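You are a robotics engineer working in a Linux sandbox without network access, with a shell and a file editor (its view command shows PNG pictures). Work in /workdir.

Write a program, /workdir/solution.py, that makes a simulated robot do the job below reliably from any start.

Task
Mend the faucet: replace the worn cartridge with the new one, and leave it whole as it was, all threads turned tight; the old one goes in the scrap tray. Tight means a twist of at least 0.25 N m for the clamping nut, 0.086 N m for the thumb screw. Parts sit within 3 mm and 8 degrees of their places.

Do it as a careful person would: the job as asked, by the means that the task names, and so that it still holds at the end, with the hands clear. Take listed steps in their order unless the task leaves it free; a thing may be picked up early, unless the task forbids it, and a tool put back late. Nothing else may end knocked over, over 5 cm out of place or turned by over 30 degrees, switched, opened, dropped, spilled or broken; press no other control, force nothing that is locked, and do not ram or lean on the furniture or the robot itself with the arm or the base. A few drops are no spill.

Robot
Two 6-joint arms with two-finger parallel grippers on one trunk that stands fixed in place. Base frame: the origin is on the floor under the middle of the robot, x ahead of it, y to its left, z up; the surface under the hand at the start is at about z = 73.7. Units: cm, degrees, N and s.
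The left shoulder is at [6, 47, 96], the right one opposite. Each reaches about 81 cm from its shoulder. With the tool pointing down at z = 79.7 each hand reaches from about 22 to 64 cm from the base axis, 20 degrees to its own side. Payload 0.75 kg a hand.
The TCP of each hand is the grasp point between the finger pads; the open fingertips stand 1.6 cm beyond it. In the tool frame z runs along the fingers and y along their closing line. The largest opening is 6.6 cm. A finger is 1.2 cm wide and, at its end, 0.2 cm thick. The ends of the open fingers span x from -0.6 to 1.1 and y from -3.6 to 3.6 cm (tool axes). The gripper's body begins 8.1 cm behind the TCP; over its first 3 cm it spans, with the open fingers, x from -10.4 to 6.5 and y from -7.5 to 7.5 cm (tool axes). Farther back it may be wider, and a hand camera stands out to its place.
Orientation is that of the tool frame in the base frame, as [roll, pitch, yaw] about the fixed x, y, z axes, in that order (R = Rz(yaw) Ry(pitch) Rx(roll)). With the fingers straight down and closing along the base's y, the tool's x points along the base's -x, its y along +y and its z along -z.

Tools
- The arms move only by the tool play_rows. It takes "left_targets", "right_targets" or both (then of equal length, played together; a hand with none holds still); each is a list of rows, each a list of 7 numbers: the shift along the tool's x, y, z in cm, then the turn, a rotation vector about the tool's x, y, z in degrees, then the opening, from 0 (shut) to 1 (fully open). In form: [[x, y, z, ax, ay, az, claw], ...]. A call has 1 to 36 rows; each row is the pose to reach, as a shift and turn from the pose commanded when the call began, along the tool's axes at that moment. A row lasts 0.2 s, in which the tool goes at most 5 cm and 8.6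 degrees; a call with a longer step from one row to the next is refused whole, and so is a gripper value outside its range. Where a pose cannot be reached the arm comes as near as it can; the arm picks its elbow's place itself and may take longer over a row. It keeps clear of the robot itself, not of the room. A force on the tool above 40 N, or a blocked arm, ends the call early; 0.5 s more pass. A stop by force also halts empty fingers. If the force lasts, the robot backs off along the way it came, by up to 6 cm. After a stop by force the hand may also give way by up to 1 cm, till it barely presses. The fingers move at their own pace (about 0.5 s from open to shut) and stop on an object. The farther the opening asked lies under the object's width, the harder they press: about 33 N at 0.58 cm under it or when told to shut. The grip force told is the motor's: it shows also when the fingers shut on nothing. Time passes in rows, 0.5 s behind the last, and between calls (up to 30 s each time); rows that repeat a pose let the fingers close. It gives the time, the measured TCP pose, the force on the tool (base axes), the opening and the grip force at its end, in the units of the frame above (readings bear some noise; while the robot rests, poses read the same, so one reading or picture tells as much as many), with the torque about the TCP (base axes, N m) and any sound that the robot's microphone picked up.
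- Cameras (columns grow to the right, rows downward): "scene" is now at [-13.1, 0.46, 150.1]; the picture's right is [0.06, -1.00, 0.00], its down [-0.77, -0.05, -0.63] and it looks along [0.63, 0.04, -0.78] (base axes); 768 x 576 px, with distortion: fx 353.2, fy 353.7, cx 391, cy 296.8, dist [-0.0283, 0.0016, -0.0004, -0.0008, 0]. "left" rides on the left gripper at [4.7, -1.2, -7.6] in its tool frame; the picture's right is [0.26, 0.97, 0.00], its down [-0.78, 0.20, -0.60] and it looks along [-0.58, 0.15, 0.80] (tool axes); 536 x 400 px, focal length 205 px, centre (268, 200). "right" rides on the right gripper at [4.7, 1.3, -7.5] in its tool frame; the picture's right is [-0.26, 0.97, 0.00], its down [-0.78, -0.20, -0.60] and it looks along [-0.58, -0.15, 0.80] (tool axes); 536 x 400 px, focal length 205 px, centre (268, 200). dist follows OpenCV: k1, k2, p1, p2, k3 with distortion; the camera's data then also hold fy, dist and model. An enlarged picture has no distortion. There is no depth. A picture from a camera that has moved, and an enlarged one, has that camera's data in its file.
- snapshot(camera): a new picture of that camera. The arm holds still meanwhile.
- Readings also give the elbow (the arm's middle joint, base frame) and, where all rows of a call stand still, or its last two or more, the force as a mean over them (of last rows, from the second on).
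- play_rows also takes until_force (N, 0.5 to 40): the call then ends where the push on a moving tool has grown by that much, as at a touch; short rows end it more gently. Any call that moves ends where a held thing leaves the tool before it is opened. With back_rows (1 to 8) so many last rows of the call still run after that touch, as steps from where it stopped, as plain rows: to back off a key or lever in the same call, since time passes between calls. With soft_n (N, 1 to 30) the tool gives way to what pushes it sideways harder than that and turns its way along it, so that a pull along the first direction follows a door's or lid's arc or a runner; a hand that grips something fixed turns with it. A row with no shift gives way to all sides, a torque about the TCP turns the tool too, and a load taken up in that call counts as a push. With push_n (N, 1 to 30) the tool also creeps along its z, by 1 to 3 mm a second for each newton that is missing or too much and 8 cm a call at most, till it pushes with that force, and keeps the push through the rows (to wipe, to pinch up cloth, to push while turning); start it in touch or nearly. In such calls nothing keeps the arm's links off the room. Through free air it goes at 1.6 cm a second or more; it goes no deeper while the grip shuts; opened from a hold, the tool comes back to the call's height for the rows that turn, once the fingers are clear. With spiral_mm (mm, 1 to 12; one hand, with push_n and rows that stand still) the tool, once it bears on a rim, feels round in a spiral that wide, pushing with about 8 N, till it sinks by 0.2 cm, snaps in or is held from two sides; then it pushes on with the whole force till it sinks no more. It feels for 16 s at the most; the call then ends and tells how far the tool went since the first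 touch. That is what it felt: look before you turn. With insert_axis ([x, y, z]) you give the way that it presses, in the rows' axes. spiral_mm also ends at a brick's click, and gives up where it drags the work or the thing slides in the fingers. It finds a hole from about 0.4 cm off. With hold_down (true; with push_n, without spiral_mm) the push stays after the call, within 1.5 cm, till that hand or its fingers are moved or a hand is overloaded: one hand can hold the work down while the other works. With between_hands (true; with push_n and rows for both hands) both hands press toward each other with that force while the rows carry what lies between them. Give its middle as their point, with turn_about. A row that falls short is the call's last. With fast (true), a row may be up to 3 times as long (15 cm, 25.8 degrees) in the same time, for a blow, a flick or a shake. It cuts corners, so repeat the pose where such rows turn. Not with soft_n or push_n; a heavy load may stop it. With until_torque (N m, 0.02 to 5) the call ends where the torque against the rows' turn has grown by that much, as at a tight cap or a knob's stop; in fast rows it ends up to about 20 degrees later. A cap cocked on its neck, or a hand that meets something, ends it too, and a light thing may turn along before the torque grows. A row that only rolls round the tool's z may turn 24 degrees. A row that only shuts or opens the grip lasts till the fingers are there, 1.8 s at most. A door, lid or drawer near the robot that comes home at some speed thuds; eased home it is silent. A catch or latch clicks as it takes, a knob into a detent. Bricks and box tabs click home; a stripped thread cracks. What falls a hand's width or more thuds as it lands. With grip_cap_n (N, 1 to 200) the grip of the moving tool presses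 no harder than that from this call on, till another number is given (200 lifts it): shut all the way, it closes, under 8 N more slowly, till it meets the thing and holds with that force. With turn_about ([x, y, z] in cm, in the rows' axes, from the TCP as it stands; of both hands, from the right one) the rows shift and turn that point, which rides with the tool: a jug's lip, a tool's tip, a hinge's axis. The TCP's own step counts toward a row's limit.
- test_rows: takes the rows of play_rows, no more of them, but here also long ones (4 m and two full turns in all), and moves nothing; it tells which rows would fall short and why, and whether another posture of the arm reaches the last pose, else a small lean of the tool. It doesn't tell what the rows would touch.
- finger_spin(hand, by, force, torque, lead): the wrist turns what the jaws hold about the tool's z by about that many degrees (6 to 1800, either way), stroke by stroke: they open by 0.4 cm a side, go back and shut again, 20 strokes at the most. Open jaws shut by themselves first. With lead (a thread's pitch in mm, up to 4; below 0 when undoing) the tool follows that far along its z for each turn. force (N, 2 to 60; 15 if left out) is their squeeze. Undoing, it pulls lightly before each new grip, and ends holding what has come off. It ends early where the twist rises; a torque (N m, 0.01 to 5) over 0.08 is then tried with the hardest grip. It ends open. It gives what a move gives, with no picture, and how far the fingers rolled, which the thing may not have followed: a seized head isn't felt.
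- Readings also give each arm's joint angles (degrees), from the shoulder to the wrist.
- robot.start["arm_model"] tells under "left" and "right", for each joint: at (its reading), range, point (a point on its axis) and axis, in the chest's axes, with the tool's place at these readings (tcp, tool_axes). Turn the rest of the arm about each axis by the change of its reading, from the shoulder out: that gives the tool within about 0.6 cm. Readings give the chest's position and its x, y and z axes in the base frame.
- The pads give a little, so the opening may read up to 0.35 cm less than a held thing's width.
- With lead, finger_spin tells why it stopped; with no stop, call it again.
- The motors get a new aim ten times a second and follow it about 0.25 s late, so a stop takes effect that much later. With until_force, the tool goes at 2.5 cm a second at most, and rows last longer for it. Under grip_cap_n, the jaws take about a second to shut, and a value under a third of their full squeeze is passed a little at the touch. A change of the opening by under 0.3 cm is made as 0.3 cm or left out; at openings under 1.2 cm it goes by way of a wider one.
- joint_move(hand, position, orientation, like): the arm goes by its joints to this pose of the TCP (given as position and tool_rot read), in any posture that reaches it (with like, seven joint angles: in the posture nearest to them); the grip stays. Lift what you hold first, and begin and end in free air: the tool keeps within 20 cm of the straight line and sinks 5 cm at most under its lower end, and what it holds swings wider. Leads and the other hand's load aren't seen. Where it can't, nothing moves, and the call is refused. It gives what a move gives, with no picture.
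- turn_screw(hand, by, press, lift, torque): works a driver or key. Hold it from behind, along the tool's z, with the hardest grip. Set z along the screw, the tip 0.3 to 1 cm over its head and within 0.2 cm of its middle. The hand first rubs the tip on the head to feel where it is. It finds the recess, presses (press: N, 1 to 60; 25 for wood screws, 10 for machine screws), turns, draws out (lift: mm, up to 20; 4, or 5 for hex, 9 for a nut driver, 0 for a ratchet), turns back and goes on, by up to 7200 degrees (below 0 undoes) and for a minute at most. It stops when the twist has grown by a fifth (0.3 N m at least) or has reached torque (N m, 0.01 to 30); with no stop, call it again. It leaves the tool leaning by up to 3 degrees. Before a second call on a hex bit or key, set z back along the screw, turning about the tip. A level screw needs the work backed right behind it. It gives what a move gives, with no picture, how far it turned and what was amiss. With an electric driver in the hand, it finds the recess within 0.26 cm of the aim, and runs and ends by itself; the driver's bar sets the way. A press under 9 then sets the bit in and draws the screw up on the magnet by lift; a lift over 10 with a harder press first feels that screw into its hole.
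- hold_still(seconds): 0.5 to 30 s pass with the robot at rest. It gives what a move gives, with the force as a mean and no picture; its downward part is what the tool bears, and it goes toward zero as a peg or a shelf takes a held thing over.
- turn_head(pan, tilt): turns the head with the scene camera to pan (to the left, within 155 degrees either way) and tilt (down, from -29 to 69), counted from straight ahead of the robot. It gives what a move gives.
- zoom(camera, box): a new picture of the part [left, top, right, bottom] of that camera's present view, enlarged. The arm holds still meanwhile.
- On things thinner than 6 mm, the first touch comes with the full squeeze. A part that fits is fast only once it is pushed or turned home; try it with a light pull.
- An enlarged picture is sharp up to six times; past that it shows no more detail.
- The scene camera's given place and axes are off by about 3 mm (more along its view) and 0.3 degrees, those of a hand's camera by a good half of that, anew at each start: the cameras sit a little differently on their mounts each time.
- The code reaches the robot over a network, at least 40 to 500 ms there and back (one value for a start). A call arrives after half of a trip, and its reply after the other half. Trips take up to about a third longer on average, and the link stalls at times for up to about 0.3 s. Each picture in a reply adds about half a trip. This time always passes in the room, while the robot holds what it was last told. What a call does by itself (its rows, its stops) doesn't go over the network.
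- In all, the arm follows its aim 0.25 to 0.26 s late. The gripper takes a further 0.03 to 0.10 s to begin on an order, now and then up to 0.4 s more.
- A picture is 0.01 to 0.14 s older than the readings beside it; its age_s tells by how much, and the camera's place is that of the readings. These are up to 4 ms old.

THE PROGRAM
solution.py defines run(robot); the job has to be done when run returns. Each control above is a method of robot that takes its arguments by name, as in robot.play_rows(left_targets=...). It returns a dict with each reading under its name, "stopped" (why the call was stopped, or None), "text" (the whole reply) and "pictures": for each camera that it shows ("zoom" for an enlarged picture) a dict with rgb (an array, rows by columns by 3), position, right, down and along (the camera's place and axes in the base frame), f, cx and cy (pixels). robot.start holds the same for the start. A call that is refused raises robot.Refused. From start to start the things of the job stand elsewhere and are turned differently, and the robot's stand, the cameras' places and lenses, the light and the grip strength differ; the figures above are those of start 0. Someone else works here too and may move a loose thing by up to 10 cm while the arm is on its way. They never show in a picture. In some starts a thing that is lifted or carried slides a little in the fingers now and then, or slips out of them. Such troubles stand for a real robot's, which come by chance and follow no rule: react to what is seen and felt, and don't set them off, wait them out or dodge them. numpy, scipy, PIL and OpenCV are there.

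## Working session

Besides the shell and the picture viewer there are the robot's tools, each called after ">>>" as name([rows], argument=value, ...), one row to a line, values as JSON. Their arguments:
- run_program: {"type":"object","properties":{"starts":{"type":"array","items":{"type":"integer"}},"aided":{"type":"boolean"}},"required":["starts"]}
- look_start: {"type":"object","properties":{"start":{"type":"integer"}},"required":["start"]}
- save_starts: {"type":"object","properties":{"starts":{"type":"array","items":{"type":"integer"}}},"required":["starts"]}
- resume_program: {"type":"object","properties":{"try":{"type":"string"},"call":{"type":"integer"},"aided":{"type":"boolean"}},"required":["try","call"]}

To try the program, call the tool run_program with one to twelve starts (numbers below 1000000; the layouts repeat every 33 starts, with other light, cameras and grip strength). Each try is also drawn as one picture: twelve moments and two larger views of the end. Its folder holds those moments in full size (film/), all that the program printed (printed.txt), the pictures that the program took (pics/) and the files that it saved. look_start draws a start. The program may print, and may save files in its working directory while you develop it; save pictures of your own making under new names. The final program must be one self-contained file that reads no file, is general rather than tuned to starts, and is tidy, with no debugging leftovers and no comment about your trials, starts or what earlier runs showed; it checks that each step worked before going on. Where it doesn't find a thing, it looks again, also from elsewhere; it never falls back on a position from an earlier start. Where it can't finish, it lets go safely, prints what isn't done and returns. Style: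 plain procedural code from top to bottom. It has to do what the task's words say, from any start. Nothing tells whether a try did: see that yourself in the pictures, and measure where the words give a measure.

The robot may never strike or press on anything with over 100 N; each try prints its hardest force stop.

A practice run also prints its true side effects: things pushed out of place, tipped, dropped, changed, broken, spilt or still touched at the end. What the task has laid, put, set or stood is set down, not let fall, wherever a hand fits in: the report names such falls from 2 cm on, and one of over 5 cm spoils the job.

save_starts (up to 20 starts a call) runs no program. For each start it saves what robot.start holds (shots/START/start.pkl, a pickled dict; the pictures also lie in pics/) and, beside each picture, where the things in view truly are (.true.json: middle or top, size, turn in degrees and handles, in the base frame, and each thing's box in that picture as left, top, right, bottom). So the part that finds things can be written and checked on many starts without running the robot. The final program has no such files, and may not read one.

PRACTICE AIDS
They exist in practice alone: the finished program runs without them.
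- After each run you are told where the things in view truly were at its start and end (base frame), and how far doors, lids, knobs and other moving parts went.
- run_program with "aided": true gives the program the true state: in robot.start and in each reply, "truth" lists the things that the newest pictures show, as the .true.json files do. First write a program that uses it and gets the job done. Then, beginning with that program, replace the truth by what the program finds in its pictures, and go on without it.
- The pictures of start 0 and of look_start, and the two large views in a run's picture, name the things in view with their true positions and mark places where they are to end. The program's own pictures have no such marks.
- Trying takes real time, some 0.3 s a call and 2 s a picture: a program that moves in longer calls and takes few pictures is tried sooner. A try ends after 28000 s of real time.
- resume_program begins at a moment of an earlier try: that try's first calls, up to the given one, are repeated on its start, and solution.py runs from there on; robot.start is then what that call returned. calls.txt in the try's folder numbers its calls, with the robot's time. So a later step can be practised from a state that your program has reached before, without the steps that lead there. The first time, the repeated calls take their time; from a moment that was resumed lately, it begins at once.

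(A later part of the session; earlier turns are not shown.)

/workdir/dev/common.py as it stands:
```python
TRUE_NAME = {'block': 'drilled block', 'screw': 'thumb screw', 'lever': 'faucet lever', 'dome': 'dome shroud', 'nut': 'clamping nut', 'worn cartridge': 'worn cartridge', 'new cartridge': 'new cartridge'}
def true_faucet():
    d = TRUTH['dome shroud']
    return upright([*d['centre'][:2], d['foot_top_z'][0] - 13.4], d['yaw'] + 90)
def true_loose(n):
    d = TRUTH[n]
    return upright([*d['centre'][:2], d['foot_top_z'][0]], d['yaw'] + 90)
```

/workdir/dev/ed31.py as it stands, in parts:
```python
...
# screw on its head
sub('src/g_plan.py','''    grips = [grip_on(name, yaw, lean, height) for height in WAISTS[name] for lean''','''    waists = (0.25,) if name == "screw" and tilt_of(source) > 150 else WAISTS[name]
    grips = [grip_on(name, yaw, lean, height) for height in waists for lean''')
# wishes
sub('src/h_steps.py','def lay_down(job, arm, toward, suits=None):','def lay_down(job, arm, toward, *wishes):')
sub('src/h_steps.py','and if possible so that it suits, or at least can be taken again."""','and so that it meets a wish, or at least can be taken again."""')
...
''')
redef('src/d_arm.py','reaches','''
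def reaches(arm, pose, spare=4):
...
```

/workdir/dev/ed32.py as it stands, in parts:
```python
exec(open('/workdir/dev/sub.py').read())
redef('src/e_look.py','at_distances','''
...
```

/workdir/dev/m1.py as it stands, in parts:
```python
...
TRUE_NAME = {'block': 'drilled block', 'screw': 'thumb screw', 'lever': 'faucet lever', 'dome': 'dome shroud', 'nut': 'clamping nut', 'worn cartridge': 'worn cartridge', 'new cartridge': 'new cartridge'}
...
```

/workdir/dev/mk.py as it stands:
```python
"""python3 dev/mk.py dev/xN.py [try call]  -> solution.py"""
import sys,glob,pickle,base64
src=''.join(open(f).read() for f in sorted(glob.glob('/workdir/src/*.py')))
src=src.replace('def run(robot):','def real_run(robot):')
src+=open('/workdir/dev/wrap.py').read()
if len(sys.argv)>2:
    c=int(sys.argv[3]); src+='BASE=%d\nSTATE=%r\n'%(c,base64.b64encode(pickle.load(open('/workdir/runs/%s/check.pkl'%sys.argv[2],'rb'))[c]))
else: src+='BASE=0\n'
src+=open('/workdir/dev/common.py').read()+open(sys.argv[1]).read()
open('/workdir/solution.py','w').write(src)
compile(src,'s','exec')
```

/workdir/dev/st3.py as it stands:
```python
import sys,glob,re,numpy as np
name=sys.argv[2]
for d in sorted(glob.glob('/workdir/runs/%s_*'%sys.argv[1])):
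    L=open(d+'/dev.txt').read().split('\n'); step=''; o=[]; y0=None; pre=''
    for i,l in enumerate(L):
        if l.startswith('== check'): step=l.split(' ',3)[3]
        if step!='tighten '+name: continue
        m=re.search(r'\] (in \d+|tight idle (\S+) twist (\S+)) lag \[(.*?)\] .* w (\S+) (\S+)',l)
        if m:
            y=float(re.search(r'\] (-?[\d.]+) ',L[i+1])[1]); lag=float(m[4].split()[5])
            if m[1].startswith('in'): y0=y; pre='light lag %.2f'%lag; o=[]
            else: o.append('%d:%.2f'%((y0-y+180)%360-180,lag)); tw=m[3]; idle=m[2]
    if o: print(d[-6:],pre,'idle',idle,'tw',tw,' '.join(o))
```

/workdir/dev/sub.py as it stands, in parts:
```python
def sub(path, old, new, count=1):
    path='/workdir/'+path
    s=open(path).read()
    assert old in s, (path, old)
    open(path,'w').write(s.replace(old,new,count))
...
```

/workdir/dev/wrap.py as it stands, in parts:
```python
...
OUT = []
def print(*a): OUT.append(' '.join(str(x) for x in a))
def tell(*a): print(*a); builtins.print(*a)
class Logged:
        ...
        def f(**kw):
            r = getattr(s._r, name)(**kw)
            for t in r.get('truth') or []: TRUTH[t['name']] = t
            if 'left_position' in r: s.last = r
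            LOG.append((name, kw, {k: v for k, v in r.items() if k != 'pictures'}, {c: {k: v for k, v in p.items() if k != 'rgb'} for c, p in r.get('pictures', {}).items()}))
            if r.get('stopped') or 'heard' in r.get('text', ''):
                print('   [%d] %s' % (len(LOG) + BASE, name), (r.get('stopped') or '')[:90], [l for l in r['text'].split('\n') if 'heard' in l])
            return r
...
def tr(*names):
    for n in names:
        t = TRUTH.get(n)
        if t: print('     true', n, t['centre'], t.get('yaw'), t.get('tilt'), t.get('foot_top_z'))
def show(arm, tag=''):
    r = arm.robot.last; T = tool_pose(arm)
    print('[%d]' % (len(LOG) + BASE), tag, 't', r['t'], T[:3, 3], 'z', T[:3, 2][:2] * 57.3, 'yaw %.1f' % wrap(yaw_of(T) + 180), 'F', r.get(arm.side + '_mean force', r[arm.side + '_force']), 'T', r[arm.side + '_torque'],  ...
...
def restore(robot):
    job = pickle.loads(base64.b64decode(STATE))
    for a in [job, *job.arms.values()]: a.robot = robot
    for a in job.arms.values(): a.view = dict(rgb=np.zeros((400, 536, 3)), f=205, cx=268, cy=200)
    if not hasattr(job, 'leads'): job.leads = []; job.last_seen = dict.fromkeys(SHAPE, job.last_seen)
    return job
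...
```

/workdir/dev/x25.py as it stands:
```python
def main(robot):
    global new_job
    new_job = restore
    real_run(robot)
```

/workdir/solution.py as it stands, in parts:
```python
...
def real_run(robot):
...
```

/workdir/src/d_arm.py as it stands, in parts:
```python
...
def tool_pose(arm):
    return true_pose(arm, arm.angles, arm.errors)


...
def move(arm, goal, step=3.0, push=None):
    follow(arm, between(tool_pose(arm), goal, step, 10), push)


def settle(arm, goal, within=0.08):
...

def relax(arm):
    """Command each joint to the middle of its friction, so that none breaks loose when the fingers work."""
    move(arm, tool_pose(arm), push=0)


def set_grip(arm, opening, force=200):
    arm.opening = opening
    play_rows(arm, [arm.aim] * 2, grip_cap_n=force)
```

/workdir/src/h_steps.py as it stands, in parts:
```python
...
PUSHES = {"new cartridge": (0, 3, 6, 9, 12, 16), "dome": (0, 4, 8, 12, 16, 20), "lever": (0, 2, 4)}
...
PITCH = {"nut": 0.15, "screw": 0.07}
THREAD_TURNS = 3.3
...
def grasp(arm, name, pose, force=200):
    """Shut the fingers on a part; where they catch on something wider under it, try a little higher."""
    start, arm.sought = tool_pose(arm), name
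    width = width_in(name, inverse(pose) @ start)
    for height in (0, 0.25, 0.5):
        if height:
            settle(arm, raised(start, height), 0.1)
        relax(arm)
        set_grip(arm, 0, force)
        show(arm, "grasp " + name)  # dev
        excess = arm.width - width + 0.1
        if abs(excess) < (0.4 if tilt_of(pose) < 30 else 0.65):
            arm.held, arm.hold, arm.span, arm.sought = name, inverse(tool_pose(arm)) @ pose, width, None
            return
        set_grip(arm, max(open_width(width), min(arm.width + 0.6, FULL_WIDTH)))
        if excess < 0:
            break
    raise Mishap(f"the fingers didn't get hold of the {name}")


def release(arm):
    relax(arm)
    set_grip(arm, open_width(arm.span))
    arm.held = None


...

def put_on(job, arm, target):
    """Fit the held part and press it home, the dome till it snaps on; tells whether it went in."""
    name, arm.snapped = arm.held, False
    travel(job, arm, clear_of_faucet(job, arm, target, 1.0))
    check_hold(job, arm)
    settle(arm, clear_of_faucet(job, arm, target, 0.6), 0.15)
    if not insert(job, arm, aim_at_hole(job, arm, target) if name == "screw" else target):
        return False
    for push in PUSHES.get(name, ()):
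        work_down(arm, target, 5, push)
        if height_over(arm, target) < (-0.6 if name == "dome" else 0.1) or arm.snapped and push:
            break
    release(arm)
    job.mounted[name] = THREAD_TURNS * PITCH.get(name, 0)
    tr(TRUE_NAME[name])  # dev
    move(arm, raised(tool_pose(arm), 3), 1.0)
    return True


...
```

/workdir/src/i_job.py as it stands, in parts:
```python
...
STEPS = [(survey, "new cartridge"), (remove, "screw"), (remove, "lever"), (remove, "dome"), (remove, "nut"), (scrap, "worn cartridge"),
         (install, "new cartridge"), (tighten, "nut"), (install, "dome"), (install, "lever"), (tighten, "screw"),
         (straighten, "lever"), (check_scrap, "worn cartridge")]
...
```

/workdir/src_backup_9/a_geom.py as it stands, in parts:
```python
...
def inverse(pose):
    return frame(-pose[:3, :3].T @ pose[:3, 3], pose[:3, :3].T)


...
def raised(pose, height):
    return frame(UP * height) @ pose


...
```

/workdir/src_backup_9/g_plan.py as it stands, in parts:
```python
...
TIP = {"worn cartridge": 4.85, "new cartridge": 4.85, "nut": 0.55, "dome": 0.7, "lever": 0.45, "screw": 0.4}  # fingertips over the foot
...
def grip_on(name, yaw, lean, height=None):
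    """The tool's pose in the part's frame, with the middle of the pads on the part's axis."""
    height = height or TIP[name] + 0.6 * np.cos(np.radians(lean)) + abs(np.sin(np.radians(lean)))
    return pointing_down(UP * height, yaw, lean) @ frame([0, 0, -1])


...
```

```bash
cd /workdir && awk '/checkpoint [0-9]+ install dome/,/checkpoint [0-9]+ install lever/' runs/071_start2033/dev.txt | tail -16 | cut -c1-150; cat > dev/st10.py <<'E'
import glob,re,sys
for d in sorted(glob.glob('/workdir/runs/0[4-9]*_start*')):
    if not any(d.split('/')[-1].startswith(a) for a in sys.argv[1:]): continue
    try: txt=open(d+'/dev.txt').read()
    except Exception: continue
    if 'insert dome' not in txt: continue
    seg=txt[txt.index('insert dome'):]; seg=seg[:seg.index('install lever')] if 'install lever' in seg else seg
    g=re.findall(r'grasp dome t \S+ \[[^\]]*\] z \[([^\]]*)\]',txt[:txt.index('insert dome')])[-1].split()
    s=''
    for l in seg.split('\n'):
        k=re.match(r'\s+down (\d+) (\d+) \[([^\]]*)\] \[([^\]]*)\]',l)
        if k: s+=' %s:%.2f(%.0f)'%(k.group(2),float(k.group(3).split()[2]),float(k.group(4).split(',')[2]))
        if 'heard' in l: s+=' '+l.split('heard: ')[1][:4].upper()
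        k=re.match(r'\s+seat dome (\S+) \[([^\]]*)\]',l)
        if k: s+=' seat %s'%k.group(2).split()[2]
    p=re.findall(r'pulled (\d+)',txt[txt.index('remove dome'):txt.index('remove nut')]) if 'remove dome' in txt else ['']
    print(d.split('/')[-1],'lean %.0f'%(float(g[0])**2+float(g[1])**2)**.5,'pull',p[-1],s)
E
python3 dev/st10.py 046 053 054 055 069 07
```

```text
   insert dome 0 2.83
     true dome shroud [49.0, -12.6, 92.5] -126.0 1 [90.7, 94.3]
   hold dome 0.89 [0.4  0.01 2.35] change [-0.  0. -0.] [-0.01 -0.08  0.  ]
      down 0 0 [-0.07 -0.1   2.08] [-2.7, -2.6, 2.4] [48.6, -12.6, 91.7]
      down 0 0 [-0.05 -0.09  1.15] [2.3, 1.5, 4.8] [48.6, -12.6, 90.8]
      down 0 0 [ 0.01 -0.05  0.1 ] [4.1, 5.2, 6.5] [48.7, -12.6, 89.8]
   insert dome 1 0.10
     true dome shroud [48.7, -12.6, 89.8] -126.0 0 [88.0, 91.5]
      down 5 0 [ 0.05 -0.04  0.1 ] [12.8, 13.7, 4.8] [48.7, -12.6, 89.8]
      down 5 4 [-0.03 -0.06  0.09] [14.6, 14.7, 5.9] [48.7, -12.6, 89.8]
      down 5 8 [-0.07 -0.01 -0.11] [14.3, 10.9, 9.8] [48.7, -12.6, 89.8]
      down 5 12 [-0.18  0.02 -0.86] [18.3, 13.3, 9.0] [48.6, -12.6, 89.8]
     true dome shroud [48.7, -12.6, 89.8] -127.0 0 [88.0, 91.5]
   seat dome 0.81 [-0.01 -0.    0.17] [ 0.57 -0.98 -0.01] [0.75 0.8  0.81 0.81 0.32 0.32 0.29 0.28 0.24 0.23 0.18 0.17 0.15 0.12 0.13 0.13]
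     true dome shroud [48.7, -12.6, 89.8] -127.0 0 [88.0, 91.5]
== checkpoint 430 install lever
046_start32 lean 0 pull 6  0:0.11(14) 4:0.08(17) SNAP 8:-0.14(18) seat 0.21
046_start33 lean 0 pull 1  0:0.12(8) 4:0.12(17) SNAP 8:-0.08(15) seat -0.06
046_start34 lean 0 pull 1  0:0.11(7) 4:0.09(11) 8:-0.06(19) SNAP 12:-0.37(16) seat 0.18
046_start37 lean 0 pull 1  0:0.13(13) SNAP 4:0.00(14) seat 0.23
046_start38 lean 0 pull 1  0:0.13(7) 4:0.11(15) SNAP 8:-0.10(15) seat -0.03
046_start39 lean 10 pull 1  0:0.16(0) 4:0.15(1) 8:0.13(6) 12:0.11(10) SNAP 16:-0.27(13) seat 0.13
046_start4 lean 18 pull 1  0:0.13(4) 4:0.13(3) 8:0.13(12) SNAP 12:-0.26(9) seat 0.19
046_start40 lean 0 pull 1  0:0.07(13) 4:0.01(16) SNAP 8:-0.49(15) seat 0.19
046_start41 lean 0 pull 1  0:0.16(12) 4:0.12(17) 8:0.08(18) SNAP 12:-0.35(18) seat 0.21
046_start42 lean 0 pull 6  0:0.07(12) 4:0.03(17) SNAP 8:-0.28(18) seat 0.22
046_start48 lean 24 pull 1  0:0.18(5) 4:0.17(10) 8:0.14(14) SNAP 12:-0.09(16) seat 0.1
046_start58 lean 30 pull 1  0:0.08(7) 4:0.06(17) 8:0.06(17) 12:-0.14(17) 16:-1.25(21) seat 0.14
053_start4 lean 18 pull 1  0:0.10(2) 4:0.08(5) 8:0.04(10) SNAP 12:-0.26(12) seat 0.18
053_start43 lean 10 pull 1  0:0.17(12) 4:0.15(10) 8:0.15(18) SNAP 12:-0.09(16) seat -0.03
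053_start45 lean 0 pull 1  0:0.10(15) 4:0.10(15) 8:0.01(15) SNAP 12:-0.18(16) seat 0.
053_start46 lean 0 pull 1  0:0.12(16) SNAP 4:-0.07(18) seat -0.08
053_start47 lean 0 pull 1  0:0.12(12) 4:0.11(15) 8:0.11(17) SNAP 12:-0.26(19) seat 0.12
053_start48 lean 24 pull 6  0:0.16(2) 4:0.15(6) 8:0.14(12) SNAP 12:-0.12(13) seat 0.12
053_start49 lean 0 pull 1  0:0.11(12) 4:0.09(16) SNAP 8:-0.11(20) seat 0.11
053_start50 lean 0 pull 1  0:0.13(14) 4:0.12(16) SNAP 8:-0.06(16) seat 0.19
053_start51 lean 0 pull 1  0:0.10(14) 4:0.09(17) 8:0.05(18) SNAP 12:-0.39(20) seat 0.16
054_start44 lean 0 pull 6  0:0.15(12) 4:0.11(16) SNAP 8:-0.05(20) seat -0.1
054_start55 lean 0 pull 1  0:0.07(11) 4:0.01(14) SNAP 8:-0.27(17) seat 0.14
055_start12 lean 0 pull 6  0:0.19(8) 4:0.18(12) 8:0.16(13) SNAP 12:-0.28(18) seat 0.17
055_start31 lean 0 pull 1  0:0.14(9) 4:0.12(12) SNAP 8:-0.03(13) seat -0.07
055_start7 lean 10 pull 1  0:0.19(5) SNAP 4:-0.09(1) seat 0.09
070_start333 lean 40 pull 1  0:0.13(0) 4:0.14(2) 8:0.14(7) SNAP 12:-0.10(9) seat 0.14
071_start2004 lean 0 pull 1  0:0.11(9) 4:0.10(16) SNAP 8:-0.24(16) seat -0.03
071_start2005 lean 10 pull 1  0:0.14(8) 4:0.15(7) SNAP 8:-0.14(17) seat 0.03
071_start2011 lean 0 pull 6  0:0.04(13) 4:0.03(17) 8:0.02(21) SNAP 12:-0.31(24) seat 0.2
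071_start2013 lean 0 pull 1  0:0.12(9) 4:0.11(14) 8:0.10(17) SNAP 12:-0.23(19) seat 0.12
071_start2033 lean 18 pull 1  0:2.08(2) 0:1.15(5) 0:0.10(6) 0:0.10(5) 4:0.09(6) 8:-0.11(10) 12:-0.86(9) seat 0.17
071_start2051 lean 0 pull 1  0:0.11(15) 4:0.03(18) SNAP 8:-0.37(17) seat -0.02
071_start2063 lean 0 pull 1  0:0.11(14) SNAP 4:-0.02(14) seat 0.15
071_start2073 lean 10 pull 1  0:0.14(2) 4:0.13(6) 8:0.14(10) 12:0.13(15) SNAP 16:-0.29(17) seat 0.17
071_start2085 lean 0 pull 1  0:0.16(3) 4:0.14(10) SNAP 8:-0.02(13) seat 0.21
071_start2101 lean 0 pull 1  0:0.05(13) SNAP 4:-0.15(16) seat 0.15
071_start2125 lean 0 pull 1  0:0.11(11) SNAP 4:-0.02(12) seat 0.19
071_start2127 lean 0 pull 1  0:2.47(4) 0:1.79(3) 0:1.05(6) 0:0.37(3) 0:0.14(12) 0:0.13(9) 4:0.11(12) SNAP 8:-0.13(13) seat -0.05
073_start349 lean 10 pull 1  0:0.14(1) 4:0.12(8) 8:0.09(8) 12:-0.07(13) SNAP 16:-0.41(15) seat 0.01
074_start2073 lean 10 pull 1  0:0.25(1) 4:0.15(4) 8:0.13(4) SNAP 12:-0.23(11) seat 0.19
074_start2085 lean 0 pull 1  0:0.08(9) 4:0.06(17) SNAP 8:-0.09(18) seat 0.22
074_start349 lean 10 pull 1  0:0.11(0) 4:0.09(5) 8:0.08(8) 12:0.09(12) SNAP 16:-0.18(15) seat 0.02
074_start38 lean 0 pull 1  0:0.10(12) 4:0.07(16) SNAP 8:-0.09(20) seat 0.
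074_start47 lean 0 pull 6  0:0.10(14) 4:0.08(14) 8:-0.28(14) SNAP 12:-0.88(18) seat -0.01
074_start48 lean 24 pull 1  0:0.18(2) 4:0.16(6) 8:0.14(11) SNAP 12:-0.10(13) seat 0.13
074_start58 lean 31 pull 1  0:0.11(1) 4:0.12(6) 8:0.13(7) SNAP 12:-0.50(10) seat 0.11
075_start2004 lean 0 pull 1  0:0.09(15) 4:0.07(17) 8:-0.27(16) SNAP 12:-0.55(19) seat 0.15
075_start2101 lean 0 pull 1  0:0.13(13) 4:0.11(16) SNAP 8:-0.12(19) seat -0.04
075_start349 lean 10 pull 1  0:0.17(-3) 4:0.14(1) 8:0.13(6) 12:0.12(15) SNAP 16:-0.30(12) seat -0.01
075_start48 lean 24 pull 1  0:0.20(5) 4:0.17(10) SNAP 8:-0.10(11) seat 0.12
075_start58 lean 30 pull 1  0:0.09(3) 4:0.11(4) 8:0.11(9) 12:0.01(13) 16:-1.34(8) seat 0.23
```

```bash
cd /workdir && python3 - <<'E'
exec(open('/workdir/dev/sub.py').read())
sub('src/d_arm.py','''def relax(arm):
    """Command each joint to the middle of its friction, so that none breaks loose when the fingers work."""
    move(arm, tool_pose(arm), push=0)


''','')
sub('src/h_steps.py','''        relax(arm)
        set_grip(arm, 0, force)
''','''        set_grip(arm, 0, force)
''')
sub('src/h_steps.py','''def release(arm):
    relax(arm)
''','''def release(arm):
    move(arm, tool_pose(arm), push=0)
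''')
sub('src/g_plan.py','''    """The tool's pose in the part's frame, with the middle of the pads on the part's axis."""
    height = height or TIP[name] + 0.6 * np.cos(np.radians(lean)) + abs(np.sin(np.radians(lean)))
''','''    """The tool's pose in the part's frame, with the middle of the pads on the part's axis, and never over the top of the screw's low head."""
    usual = TIP[name] + 0.6 * np.cos(np.radians(lean)) + abs(np.sin(np.radians(lean)))
    height = height or (min(usual, 1.25) if name == "screw" else usual)
''')
sub('src/h_steps.py','''def put_on(job, arm, target):''','''def press_dome(arm, target):
    """Bear down with the fingertips on the dome's top, to both sides of the stem, till it snaps on."""
    on_top = raised(target, 2.6) @ inverse(arm.hold)
    move(arm, raised(on_top, 1.2), 1.0)
    settle(arm, raised(on_top, 1.2), 0.15)
    set_grip(arm, 3.0)
    for push in PUSHES["dome"]:
        move(arm, on_top, 0.3, push)
        show(arm, "press %d %s" % (push, (tool_pose(arm) - on_top)[:3, 3])); tr("dome shroud")  # dev
        if arm.snapped:
            return


def put_on(job, arm, target):''')
sub('src/h_steps.py','''    job.mounted[name] = THREAD_TURNS * PITCH.get(name, 0)
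    tr(TRUE_NAME[name])  # dev
''','''    job.mounted[name] = THREAD_TURNS * PITCH.get(name, 0)
    tr(TRUE_NAME[name])  # dev
    if name == "dome" and not arm.snapped:
        press_dome(arm, target)
''')
E
cat > dev/x26.py <<'E'
def main(robot):
    global new_job, press_dome
    new_job = restore
    job = restore(robot)
    STEPS[job.done + 1:] = []
    full, old = (0, 4, 8, 12, 16, 20), press_dome
    PUSHES['dome'] = (0,)
    def press_dome(arm, target):
        PUSHES['dome'] = full
        old(arm, target)
    real_run(robot)
    for l in OUT:
        if 'press' in l or 'heard' in l: tell(l[:40], l[l.find(' F '):][:24] if ' F ' in l else '')
E
for r in 075_start58 071_start2033 075_start2101 070_start333 074_start349; do echo $r $(grep "install dome" runs/$r/dev.txt); done; python3 dev/mk.py dev/x26.py 075_start58 $(grep -m1 "install dome" runs/075_start58/dev.txt | cut -d' ' -f3)
```

```text
075_start58 == checkpoint 636 install dome
071_start2033 == checkpoint 372 install dome == checkpoint 375 install dome
075_start2101 == checkpoint 388 install dome
070_start333 == checkpoint 631 install dome
074_start349 == checkpoint 427 install dome
```

>>> resume_program(try="075_start58", call=636, aided=true)

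```text
start 58: the program did not end by itself; ended at 1191 s after 61 calls; force stops 0; side effects: none; picture: runs/076_start58/film.png
truly, at the start (base frame, cm): new cartridge middle [36.9, 4.7, 76.9], turned -169.0 degrees; faucet lever middle [51.9, 0.2, 92.4], turned -136.0 degrees; dome shroud middle [54.2, -2.2, 88.8], turned -136.0 degrees; thumb screw middle [54.2, -2.2, 93.4], turned -136.0 degrees; scrap top [29.9, -23.0, 74.0], turned -46.0 degrees; scrap tray middle [29.9, -23.0, 75.0], turned -46.0 degrees; leaflet middle [56.2, -33.9, 86.9], turned -135.0 degrees
truly, at the end (base frame, cm): new cartridge middle [54.2, -2.2, 89.5], turned -137.0 degrees; faucet lever middle [30.4, -5.5, 75.2], turned -125.0 degrees; clamping nut middle [54.2, -2.2, 88.6], turned -20.0 degrees; dome shroud middle [54.2, -2.2, 88.8], turned -144.0 degrees; thumb screw middle [41.4, -13.8, 74.5], turned 42.0 degrees; worn cartridge middle [29.4, -23.1, 77.4], turned -61.0 degrees; scrap top [29.9, -23.0, 74.0], turned -46.0 degrees; leaflet middle [56.2, -33.9, 86.9], turned -135.0 degrees; scrap tray middle [29.9, -23.0, 75.0], turned -46.0 degrees
4.0] 
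[686] press 0 [-0.16 -0.09 -0.13] t 1173  F [2.3, 2.6, 8.1] T [-0
[687] press 4 [-0.14 -0.06 -0.15] t 1175  F [-11.3, -11.1, 5.6] T
[688] press 8 [-0.12 -0.07 -0.17] t 1176  F [-8.7, -7.4, 10.9] T 
[689] press 12 [-0.22 -0.16 -0.2 ] t 117  F [-8.7, -9.2, 6.2] T [
[690] press 16 [-0.51 -0.53 -0.21] t 117  F [15.0, 12.0, 17.8] T 
   [691] play_rows  ['heard: snap']      
[691] press 20 [-0.42 -0.51 -0.27] t 118  F [-14.9, -14.4, 24.0] 
[686] press 0 [-0.16 -0.09 -0.13] t 1173  F [2.3, 2.6, 8.1] T [-0
[687] press 4 [-0.14 -0.06 -0.15] t 1175  F [-11.3, -11.1, 5.6] T
[688] press 8 [-0.12 -0.07 -0.17] t 1176  F [-8.7, -7.4, 10.9] T 
[689] press 12 [-0.22 -0.16 -0.2 ] t 117  F [-8.7, -9.2, 6.2] T [
[690] press 16 [-0.51 -0.53 -0.21] t 117  F [15.0, 12.0, 17.8] T 
   [691] play_rows  ['heard: snap']      
[691] press 20 [-0.42 -0.51 -0.27] t 118  F [-14.9, -14.4, 24.0] 
[686] press 0 [-0.16 -0.09 -0.13] t 1173  F [2.3, 2.6, 8.1] T [-0
[687] press 4 [-0.14 -0.06 -0.15] t 1175  F [-11.3, -11.1, 5.6] T
[688] press 8 [-0.12 -0.07 -0.17] t 1176  F [-8.7, -7.4, 10.9] T 
[689] press 12 [-0.22 -0.16 -0.2 ] t 117  F [-8.7, -9.2, 6.2] T [
[690] press 16 [-0.51 -0.53 -0.21] t 117  F [15.0, 12.0, 17.8] T 
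   [691] play_rows  ['heard: snap']      
[691] press 20 [-0.42 -0.51 -0.27] t 118  F [-14.9, -14.4, 24.0] 
[686] press 0 [-0.16 -0.09 -0.13] t 1173  F [2.3, 2.6, 8.1] T [-0
[687] press 4 [-0.14 -0.06 -0.15] t 1175  F [-11.3, -11.1, 5.6] T
[688] press 8 [-0.12 -0.07 -0.17] t 1176  F [-8.7, -7.4, 10.9] T 
[689] press 12 [-0.22 -0.16 -0.2 ] t 117  F [-8.7, -9.2, 6.2] T [
[690] press 16 [-0.51 -0.53 -0.21] t 117  F [15.0, 12.0, 17.8] T 
   [691] play_rows  ['heard: snap']      
[691] press 20 [-0.42 -0.51 -0.27] t 118  F [-14.9, -14.4, 24.0] 
[686] press 0 [-0.16 -0.09 -0.13] t 1173  F [2.3, 2.6, 8.1] T [-0
[687] press 4 [-0.14 -0.06 -0.15] t 1175  F [-11.3, -11.1, 5.6] T
[688] press 8 [-0.12 -0.07 -0.17] t 1176  F [-8.7, -7.4, 10.9] T 
[689] press 12 [-0.22 -0.16 -0.2 ] t 117  F [-8.7, -9.2, 6.2] T [
[690] press 16 [-0.51 -0.53 -0.21] t 117  F [15.0, 12.0, 17.8] T 
   [691] play_rows  ['heard: snap']      
[691] press 20 [-0.42 -0.51 -0.27] t 118  F [-14.9, -14.4, 24.0] 
[686] press 0 [-0.16 -0.09 -0.13] t 1173  F [2.3, 2.6, 8.1] T [-0
[687] press 4 [-0.14 -0.06 -0.15] t 1175  F [-11.3, -11.1, 5.6] T
[688] press 8 [-0.12 -0.07 -0.17] t 1176  F [-8.7, -7.4, 10.9] T 
[689] press 12 [-0.22 -0.16 -0.2 ] t 117  F [-8.7, -9.2, 6.2] T [
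[690] press 16 [-0.51 -0.53 -0.21] t 117
```

```bash
cd /workdir && rm -f runs/076_start58/printed.txt; python3 - <<'E'
exec(open('/workdir/dev/sub.py').read())
sub('src/h_steps.py','''    for push in PUSHES["dome"]:
        move(arm, on_top''','''    for push in (0, 8, 14, 19, 23, 27):
        move(arm, on_top''')
E
cat > dev/x26.py <<'E'
def main(robot):
    PUSHES['dome'] = (0,)
    real_run(robot)
    for l in list(OUT):
        if 'press' in l or 'snap' in l: tell(l[:40], l[l.find(' F '):][:24] if ' F ' in l else '')
E
python3 dev/mk.py dev/x26.py; df -h /workdir | tail -1
```

```text
/dev/vda        252G   12G   70G  15% /
```

>>> run_program(starts=[333,48,58,349,2033,2101], aided=true)

```text
start 333: the program ran to its end; ended at 1728 s after 1014 calls; force stops 0; side effects: none; picture: runs/077_start333/film.png
truly, at the start (base frame, cm): new cartridge middle [42.6, 13.7, 76.8], turned -21.0 degrees; faucet lever middle [58.1, 4.1, 92.2], turned -137.0 degrees; dome shroud middle [60.4, 1.6, 88.6], turned -137.0 degrees; thumb screw middle [60.4, 1.6, 93.2], turned -137.0 degrees; scrap top [35.5, -18.6, 73.9], turned -47.0 degrees; scrap tray middle [35.5, -18.6, 74.9], turned -47.0 degrees
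truly, at the end (base frame, cm): faucet lever middle [58.3, 4.2, 92.2], turned -141.0 degrees; dome shroud middle [60.4, 1.6, 88.6], turned -139.0 degrees; thumb screw middle [60.4, 1.6, 93.2], turned -6.0 degrees; worn cartridge middle [36.1, -19.7, 77.2], turned -148.0 degrees; scrap top [35.5, -18.6, 73.9], turned -47.0 degrees; dehumidifier switch middle [20.6, -45.2, 72.7], turned to -0.0 degrees (shut 0.0, open 50.0)
truly, parts that move: dehumidifier switch turns from 0 (shut) to 50 (open) degrees: -0 at the start, -0 to -0 on the way, -0 at the end
[61] MISHAP the fingers didn't get hold of the screw
[494] MISHAP something holds the hand up
[727] press 0 [-0.06 -0.06  0.14] t 1255  F [6.1, -4.9, 5.4] T [0
[728] press 8 [-0.15 -0.04  0.13] t 1256  F [2.9, -3.0, 11.8] T [
   [729] play_rows  ['heard: snap'] 
[729] press 14 [-0.22 -0.07  0.05] t 125  F [-1.8, 0.6, 15.9] T [
calls 1014 pictures 87 real 1457 s

start 48: the program ran to its end; ended at 1497 s after 906 calls; force stops 0; side effects: none; picture: runs/077_start48/film.png
truly, at the start (base frame, cm): new cartridge middle [48.9, -7.7, 78.0], turned -68.0 degrees; faucet lever middle [52.4, 8.0, 93.4], turned -121.0 degrees; dome shroud middle [55.3, 6.3, 89.8], turned -121.0 degrees; thumb screw middle [55.3, 6.3, 94.4], turned -121.0 degrees; scrap top [36.3, -15.3, 75.1], turned 27.0 degrees; scrap tray middle [36.3, -15.3, 76.1], turned 27.0 degrees; leaflet middle [61.0, -24.6, 88.0], turned -134.0 degrees
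truly, at the end (base frame, cm): faucet lever middle [52.4, 8.2, 93.4], turned -123.0 degrees; dome shroud middle [55.3, 6.3, 89.8], turned -121.0 degrees; thumb screw middle [55.3, 6.3, 94.4], turned 54.0 degrees; worn cartridge middle [36.3, -15.2, 78.4], turned -149.0 degrees; scrap top [36.3, -15.3, 75.1], turned 27.0 degrees; dehumidifier switch middle [30.4, -49.9, 73.9], turned to -0.0 degrees (shut 0.0, open 50.0); drilled block middle [52.6, 31.1, 75.8], turned -121.0 degrees
truly, parts that move: dehumidifier switch turns from 0 (shut) to 50 (open) degrees: -0 at the start, -0 to -0 on the way, -0 at the end; humidity dial turns from 0 (shut) to 180 (open) degrees: 0 at the start, 0 to 0 on the way, 0 at the end
[434] MISHAP the nut slipped out of the fingers
[642] press 0 [ 0.08 -0.08  0.36] t 1093  F [4.2, -3.3, 6.0] T [0
[643] press 8 [ 0.   -0.02  0.28] t 1095  F [11.4, -9.6, 16.1] T 
[644] press 14 [-0.02 -0.    0.28] t 109  F [1.6, -1.1, 15.8] T [
   [645] play_rows  ['heard: snap'] 
[645] press 19 [0.01 0.16 0.2 ] t 1097.0  F [0.6, -0.2, 20.9] T [
calls 906 pictures 90 real 1333 s

start 58: the program ran to its end; ended at 1530 s after 862 calls; force stops 1, the hardest at 40 N; side effects: none; picture: runs/077_start58/film.png
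truly, at the start (base frame, cm): new cartridge middle [36.9, 4.7, 76.9], turned -169.0 degrees; faucet lever middle [51.9, 0.2, 92.4], turned -136.0 degrees; dome shroud middle [54.2, -2.2, 88.8], turned -136.0 degrees; thumb screw middle [54.2, -2.2, 93.4], turned -136.0 degrees; scrap top [29.9, -23.0, 74.0], turned -46.0 degrees; scrap tray middle [29.9, -23.0, 75.0], turned -46.0 degrees; leaflet middle [56.2, -33.9, 86.9], turned -135.0 degrees
truly, at the end (base frame, cm): new cartridge middle [54.2, -2.1, 89.5], turned -135.0 degrees; faucet lever middle [52.0, 0.4, 92.4], turned -139.0 degrees; dome shroud middle [54.2, -2.2, 88.8], turned -134.0 degrees; thumb screw middle [54.2, -2.2, 93.4], turned 51.0 degrees; worn cartridge middle [29.5, -23.1, 77.4], turned -46.0 degrees; scrap top [29.9, -23.0, 74.0], turned -46.0 degrees; leaflet middle [56.2, -33.9, 86.9], turned -135.0 degrees; scrap tray middle [29.9, -23.0, 75.0], turned -46.0 degrees
[648] MISHAP the screw is no longer where it was
[604] press 0 [-0.04  0.26  0.05] t 1087  F [4.6, 1.9, 3.9] T [-0
[605] press 8 [-0.31 -0.02 -0.05] t 1088  F [10.5, 10.6, 3.6] T [
[606] press 14 [-0.33 -0.08 -0.13] t 108  F [-2.9, -2.5, 15.8] T 
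   [607] play_rows  ['heard: snap'] 
[607] press 19 [-0.27 -0.27 -0.18] t 109  F [-10.7, -10.3, 17.2] 
calls 862 pictures 83 real 1357 s

start 349: the program ran to its end; ended at 1484 s after 757 calls; force stops 0; side effects: none; picture: runs/077_start349/film.png
truly, at the start (base frame, cm): new cartridge middle [37.9, -11.1, 77.4], turned -177.0 degrees; faucet lever middle [40.5, 5.0, 92.9], turned -85.0 degrees; dome shroud middle [43.9, 5.3, 89.3], turned -85.0 degrees; thumb screw middle [43.9, 5.3, 93.9], turned -85.0 degrees; scrap top [44.8, -26.7, 74.5], turned 5.0 degrees; drilled block middle [27.1, 23.9, 75.2], turned -85.0 degrees; scrap tray middle [44.8, -26.7, 75.5], turned 5.0 degrees
truly, at the end (base frame, cm): faucet lever middle [40.5, 5.0, 92.9], turned -85.0 degrees; dome shroud middle [43.9, 5.3, 89.3], turned -82.0 degrees; thumb screw middle [43.9, 5.3, 93.9], turned 161.0 degrees; worn cartridge middle [45.1, -26.3, 77.8], turned -179.0 degrees; scrap top [44.8, -26.7, 74.5], turned 5.0 degrees; drilled block middle [27.1, 23.9, 75.2], turned -85.0 degrees; scrap tray middle [44.8, -26.7, 75.5], turned 5.0 degrees
truly, parts that move: dehumidifier switch turns from 0 (shut) to 50 (open) degrees: -0 at the start, -0 to -0 on the way, -0 at the end
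[487] MISHAP the lever slipped out of the fingers
[500] MISHAP the lever is no longer where it was
[532] MISHAP the lever had fallen over
[540] MISHAP the lever is no longer where it was
[632] MISHAP something holds the hand up
[695] MISHAP the screw slipped out of the fingers
[465] press 0 [ 0.06 -0.05  0.44] t 951.  F [0.5, -1.1, 8.0] T [0
[466] press 8 [ 0.07 -0.03  0.4 ] t 952.  F [5.4, -5.8, 18.4] T [
[467] press 14 [-0.    0.04  0.32] t 954  F [-5.7, 6.3, 19.1] T [
   [468] play_rows  ['heard: snap'] 
[468] press 19 [0.04 0.01 0.31] t 955.6   F [1.0, 0.6, 24.2] T [0
calls 757 pictures 117 real 1252 s

start 2033: the program ran to its end; ended at 1119 s after 620 calls; force stops 0; side effects: none; picture: runs/077_start2033/film.png
truly, at the start (base frame, cm): new cartridge middle [47.0, -29.3, 77.8], turned -155.0 degrees; faucet lever middle [46.3, -10.3, 93.2], turned -135.0 degrees; dome shroud middle [48.7, -12.6, 89.7], turned -135.0 degrees; thumb screw middle [48.7, -12.6, 94.2], turned -135.0 degrees; scrap top [25.3, -29.4, 74.9], turned 66.0 degrees; leaflet middle [59.5, -37.0, 87.8], turned -136.0 degrees; scrap tray middle [25.3, -29.4, 75.9], turned 66.0 degrees; drilled block middle [52.2, 12.2, 75.6], turned -135.0 degrees
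truly, at the end (base frame, cm): faucet lever middle [46.3, -10.2, 93.2], turned -135.0 degrees; dome shroud middle [48.7, -12.6, 89.7], turned -136.0 degrees; thumb screw middle [48.7, -12.6, 94.2], turned 115.0 degrees; worn cartridge middle [25.6, -29.2, 78.2], turned -179.0 degrees; scrap top [25.4, -29.4, 74.9], turned 66.0 degrees; scrap tray middle [25.4, -29.4, 75.9], turned 66.0 degrees; leaflet middle [59.5, -37.0, 87.8], turned -136.0 degrees
[27] MISHAP the fingers didn't get hold of the screw
[424] press 0 [ 0.07 -0.05  0.47] t 768.  F [9.3, 8.3, 16.9] T [-
[425] press 8 [ 0.07 -0.05  0.46] t 769.  F [-10.7, -9.9, 11.2] T
   [426] play_rows  ['heard: snap'] 
[426] press 14 [ 0.04 -0.06  0.36] t 771  F [-15.9, -14.0, 19.1] 
calls 620 pictures 83 real 957 s

start 2101: the program ran to its end; ended at 896 s after 586 calls; force stops 0; side effects: none; picture: runs/077_start2101/film.png
truly, at the start (base frame, cm): new cartridge middle [34.9, -2.5, 76.5], turned 93.0 degrees; faucet lever middle [31.7, 19.7, 91.9], turned -86.0 degrees; dome shroud middle [35.1, 20.0, 88.4], turned -86.0 degrees; thumb screw middle [35.1, 20.0, 92.9], turned -86.0 degrees; scrap top [35.5, -12.1, 73.6], turned 4.0 degrees; dehumidifier switch middle [47.0, -40.3, 72.4], turned to -0.0 degrees (shut 0.0, open 50.0); humidity dial middle [49.3, -63.2, 72.2], turned to 0.0 degrees (shut 0.0, open 180.0)
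truly, at the end (base frame, cm): faucet lever middle [31.7, 19.8, 91.9], turned -88.0 degrees; dome shroud middle [35.1, 20.0, 88.4], turned -81.0 degrees; thumb screw middle [35.1, 20.0, 92.9], turned 153.0 degrees; worn cartridge middle [35.9, -12.1, 76.9], turned -150.0 degrees; scrap top [35.5, -12.1, 73.6], turned 4.0 degrees; drilled block middle [18.6, 38.8, 74.3], turned -86.0 degrees; dehumidifier switch middle [47.0, -40.3, 72.4], turned to -0.0 degrees (shut 0.0, open 50.0)
truly, parts that move: dehumidifier switch turns from 0 (shut) to 50 (open) degrees: -0 at the start, -0 to -0 on the way, -0 at the end; humidity dial turns from 0 (shut) to 180 (open) degrees: 0 at the start, 0 to 0 on the way, 0 at the end
[251] MISHAP the nut is no longer where it was
[410] press 0 [ 0.08 -0.08  0.29] t 649.  F [2.2, -2.6, 12.6] T [
   [411] play_rows  ['heard: snap'] 
[411] press 8 [ 0.05 -0.03  0.19] t 650.  F [3.3, -2.6, 20.4] T [
calls 586 pictures 84 real 786 s
```

```bash
cd /workdir && python3 dev/st3.py 077 screw; python3 dev/st3.py 077 nut; python3 dev/st9.py 0 077 | sed 's/np.float64//g'; grep -B4 -A2 "passed its limit" runs/077_start58/dev.txt | cut -c1-170; sed -n 9,18p runs/077_start2033/dev.txt | cut -c1-150; grep -B5 -m1 "MISHAP" runs/077_start333/dev.txt | cut -c1-150; grep -h "seat lever" runs/077*/dev.txt | cut -c1-65; python3 dev/mk.py dev/x25.py 073_start349 733
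```

```text
rt2033 light lag 0.78 idle 0.009 tw 0.192 2:1.18 7:1.28 10:1.59 11:1.74 11:1.29 11:0.84 12:0.90 12:1.72 13:1.56 13:1.40 13:1.10 14:1.37
rt2101 light lag 0.71 idle 0.053 tw 0.190 4:1.41 9:1.51 11:1.72 12:1.30 13:1.27 13:1.17 13:1.23 14:1.68 14:1.17 14:0.95 14:0.99 15:1.52
art333 light lag 0.95 idle -0.052 tw 0.124 5:0.76 10:1.44 12:0.94 12:0.70 12:1.02 12:0.56 13:0.87 14:1.07 14:0.49 14:0.01 14:1.00 14:1.11
art349 light lag 0.96 idle -0.001 tw 0.191 3:1.16 5:1.09 5:0.79 5:1.20 7:1.17 10:1.49 10:0.85 10:1.00 11:1.22 11:1.54 11:1.40 12:1.48
tart48 light lag 0.81 idle -0.028 tw 0.169 0:0.58 0:1.07 3:1.23 7:1.09 9:1.59 9:0.83 9:1.14 10:0.70 10:1.38 10:0.67 10:1.00 10:0.96
tart58 light lag 0.38 idle -0.054 tw 0.129 2:0.17 3:0.44 6:0.65 10:0.89 12:0.80 13:0.22 13:0.65 13:-0.28 13:0.68 13:0.47 13:0.23 13:-0.20
rt2033 light lag 1.94 idle -0.019 tw 0.536 0:1.64 0:2.77 1:3.38
rt2101 light lag 0.67 idle 0.063 tw 0.433 0:2.43 1:3.38 2:3.02 2:3.01 2:1.54 3:1.65 3:2.32 3:2.86 3:3.03 3:1.72 3:2.12 3:2.44
art333 light lag 0.79 idle -0.084 tw 0.519 0:0.82 1:1.87 1:2.14 1:0.86 2:2.53 2:2.44 2:1.18 2:0.30 2:0.66 2:1.23 2:1.43 2:1.81
art349 light lag 2.59 idle -0.002 tw 0.580 0:1.61 1:2.99 1:3.76
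tart48 light lag 0.88 idle 0.047 tw 0.389 0:2.39 0:1.90 0:2.05 0:1.05 1:1.88 1:1.83 1:2.34 2:2.38 3:2.86 4:3.04 4:2.74 4:1.94
tart58 light lag -0.23 idle -0.050 tw 0.465 0:1.16 0:1.49 1:2.23 1:2.63 2:2.56 2:3.07 2:2.52 3:1.62 3:2.17 4:2.69 5:3.25 7:0.67
077_start2033 10 ok n16 [-0.34 -0.15  0.01  0.14  0.18] wedged [((-0.04), 0.31)] miss [-0.14]
077_start2101 0 ok n16 [-0.1  -0.08  0.06  0.18  0.24] wedged [] miss []
077_start333 58 ok n38 [-0.64 -0.45 -0.35 -0.15  0.01] wedged [((-0.45), 0.44)] miss [-0.16]
077_start349 10 ok n19 [-0.28 -0.2  -0.07  0.1   0.27] wedged [] miss []
077_start48 32 ok n33 [-0.45 -0.39 -0.21  0.01  0.09] wedged [] miss []
077_start58 44 ok n31 [-0.69 -0.47 -0.28 -0.12 -0.04] wedged [((-0.04), 0.28)] miss []
[541] tight idle -0.050 twist 0.465 lag [ 0.3  -0.58 -0.55 -0.05 -1.3   2.17] t 994.8 [53.6  -2.95 89.51] z [17.84 29.72] yaw 60.5 F [-5.9, -7.98, 8.45] T [-0.04, 0.21, 0
     true clamping nut [54.2, -2.2, 88.6] -62.0 0 [87.3, 89.8]
[544] tight idle -0.050 twist 0.465 lag [ 0.32 -1.43 -1.45 -0.42 -0.53  2.69] t 998.4 [53.5  -3.   89.51] z [19.39 29.02] yaw 58.2 F [8.84, 4.3, 1.32] T [-0.17, 0.21, 0.3
     true clamping nut [54.2, -2.2, 88.6] -63.0 0 [87.3, 89.8]
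   [545] play_rows stopped in row 2 (right hand): the force on the tool passed its limit at 40 N (the reading []
[548] tight idle -0.050 twist 0.465 lag [ 0.39  0.49 -1.9  -0.43 -2.38  3.25] t 1002.9 [53.44 -3.   89.56] z [19.77 27.85] yaw 56.6 F [-12.3, -10.24, -0.16] T [0.21, -0.0
     true clamping nut [54.2, -2.2, 88.6] -64.0 0 [87.3, 89.8]
strokes screw 0 -7 173
   sight 0.66 [-0.1   0.52 -0.71 -1.03 -1.51  1.92] [-0.    0.01  0.   -0.13 -0.02  0.02]
   sight 0.64 [-0.05  0.11 -0.02 -0.17 -0.18 -0.24] [-0.    0.01 -0.02 -0.06 -0.05 -0.09]
   sight 0.69 [ 0.14  0.04  0.   -0.15  0.16  0.06] [ 0.02  0.   -0.   -0.04  0.03  0.03]
   sight 0.70 [ 0.   -0.04  0.01  0.23  0.2  -0.02] [ 0.   -0.01  0.01  0.12  0.09 -0.02]
[26] grasp screw t 48.6 [ 47.4  -12.04  96.55] z [-0.76  0.38] yaw -50.1 F [11.48, 14.58, 0.25] T [0.38, -0.07, 0.04] w 0.0 25.8
Trying again: the fingers didn't get hold of the screw
[27] MISHAP the fingers didn't get hold of the screw
== checkpoint 27 remove screw
   seat screw 0.62 [-0.    0.01  0.04] [-0.36  0.47  0.01] [0.62 0.62 0.62 0.2  0.16 0.22 0.22 0.23 0.23 0.06 0.05 0.05 0.08 0.09 0.09 0.04]
[53] grasp screw t 88.1 [60.5   2.46 95.77] z [ 18.83 -39.69] yaw -64.9 F [-18.81, 11.84, 0.17] T [-0.22, -0.21, 0.15] w 1.63 33.4
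[54] turned 0.61 t 90.4 [59.81  1.49 95.56] z [43.   -7.72] yaw -8.7 F [-10.7, 14.1, -1.0] T [-0.32, -0.11, -0.24] w 1.67 33.2
     true thumb screw [60.4, 1.6, 93.2] 112.0 0 [92.0, 94.5]
[60] grasp screw t 98.8 [60.1  2.1 97.1] z [ 18.98 -40.21] yaw -65.6 F [13.07, -7.56, 2.61] T [0.05, 0.26, -0.16] w 0.0 25.4
Trying again: the fingers didn't get hold of the screw
[61] MISHAP the fingers didn't get hold of the screw
   seat lever 0.66 [0.02 0.03 0.12] [ 0.29 -3.18  0.57] [0.44 0.4
   seat lever 0.64 [-0.03  0.08  0.04] [0.21 0.11 0.12] [0.41 0.6
   seat lever 0.69 [ 0.07 -0.03  0.05] [ 0.08 -2.86 -1.57] [0.42 
   seat lever 0.68 [ 0.05 -0.02 -0.03] [ 0.06 -0.35 -2.07] [0.4  
   seat lever 0.72 [0.05 0.01 0.11] [ 0.34 -3.22  0.46] [0.51 0.5
   seat lever 0.72 [0.04 0.02 0.02] [ 0.45 -0.38 -3.92] [0.48 0.7
   seat lever 0.61 [ 0.05 -0.07  0.03] [ 0.13 -2.48  2.27] [0.39 
   seat lever 0.61 [ 0.05 -0.04 -0.06] [0.29 0.28 0.01] [0.37 0.4
   seat lever 0.63 [0.02 0.   0.15] [ 0.41 -2.84  1.15] [0.42 0.4
   seat lever 0.63 [-0.01  0.07  0.1 ] [ 0.17 -0.05 -2.67] [0.4  
   seat lever 0.75 [0.   0.07 0.14] [ 0.33 -2.99  1.  ] [0.46 0.5
   seat lever 0.70 [-0.02  0.06  0.09] [ 0.71 -0.15 -3.  ] [0.41 
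```

>>> resume_program(try="073_start349", call=733, aided=true)

```text
start 349: the program ran to its end; ended at 2190 s after 403 calls; force stops 0; side effects: none; picture: runs/078_start349/film.png
truly, at the start (base frame, cm): new cartridge middle [37.9, -11.1, 77.4], turned -177.0 degrees; faucet lever middle [40.5, 5.0, 92.9], turned -85.0 degrees; dome shroud middle [43.9, 5.3, 89.3], turned -85.0 degrees; thumb screw middle [43.9, 5.3, 93.9], turned -85.0 degrees; scrap top [44.8, -26.7, 74.5], turned 5.0 degrees; drilled block middle [27.1, 23.9, 75.2], turned -85.0 degrees; scrap tray middle [44.8, -26.7, 75.5], turned 5.0 degrees
truly, at the end (base frame, cm): faucet lever middle [40.5, 4.9, 92.9], turned -83.0 degrees; dome shroud middle [43.9, 5.3, 89.3], turned -79.0 degrees; thumb screw middle [43.9, 5.3, 93.9], turned -174.0 degrees; worn cartridge middle [45.1, -26.4, 77.8], turned -178.0 degrees; scrap top [44.8, -26.7, 74.5], turned 5.0 degrees; drilled block middle [27.1, 23.9, 75.2], turned -85.0 degrees; scrap tray middle [44.8, -26.7, 75.5], turned 5.0 degrees
[738] LEVER TURNED 7.9
[825] MISHAP the screw doesn't come off
calls 403 pictures 34 real 680 s
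```

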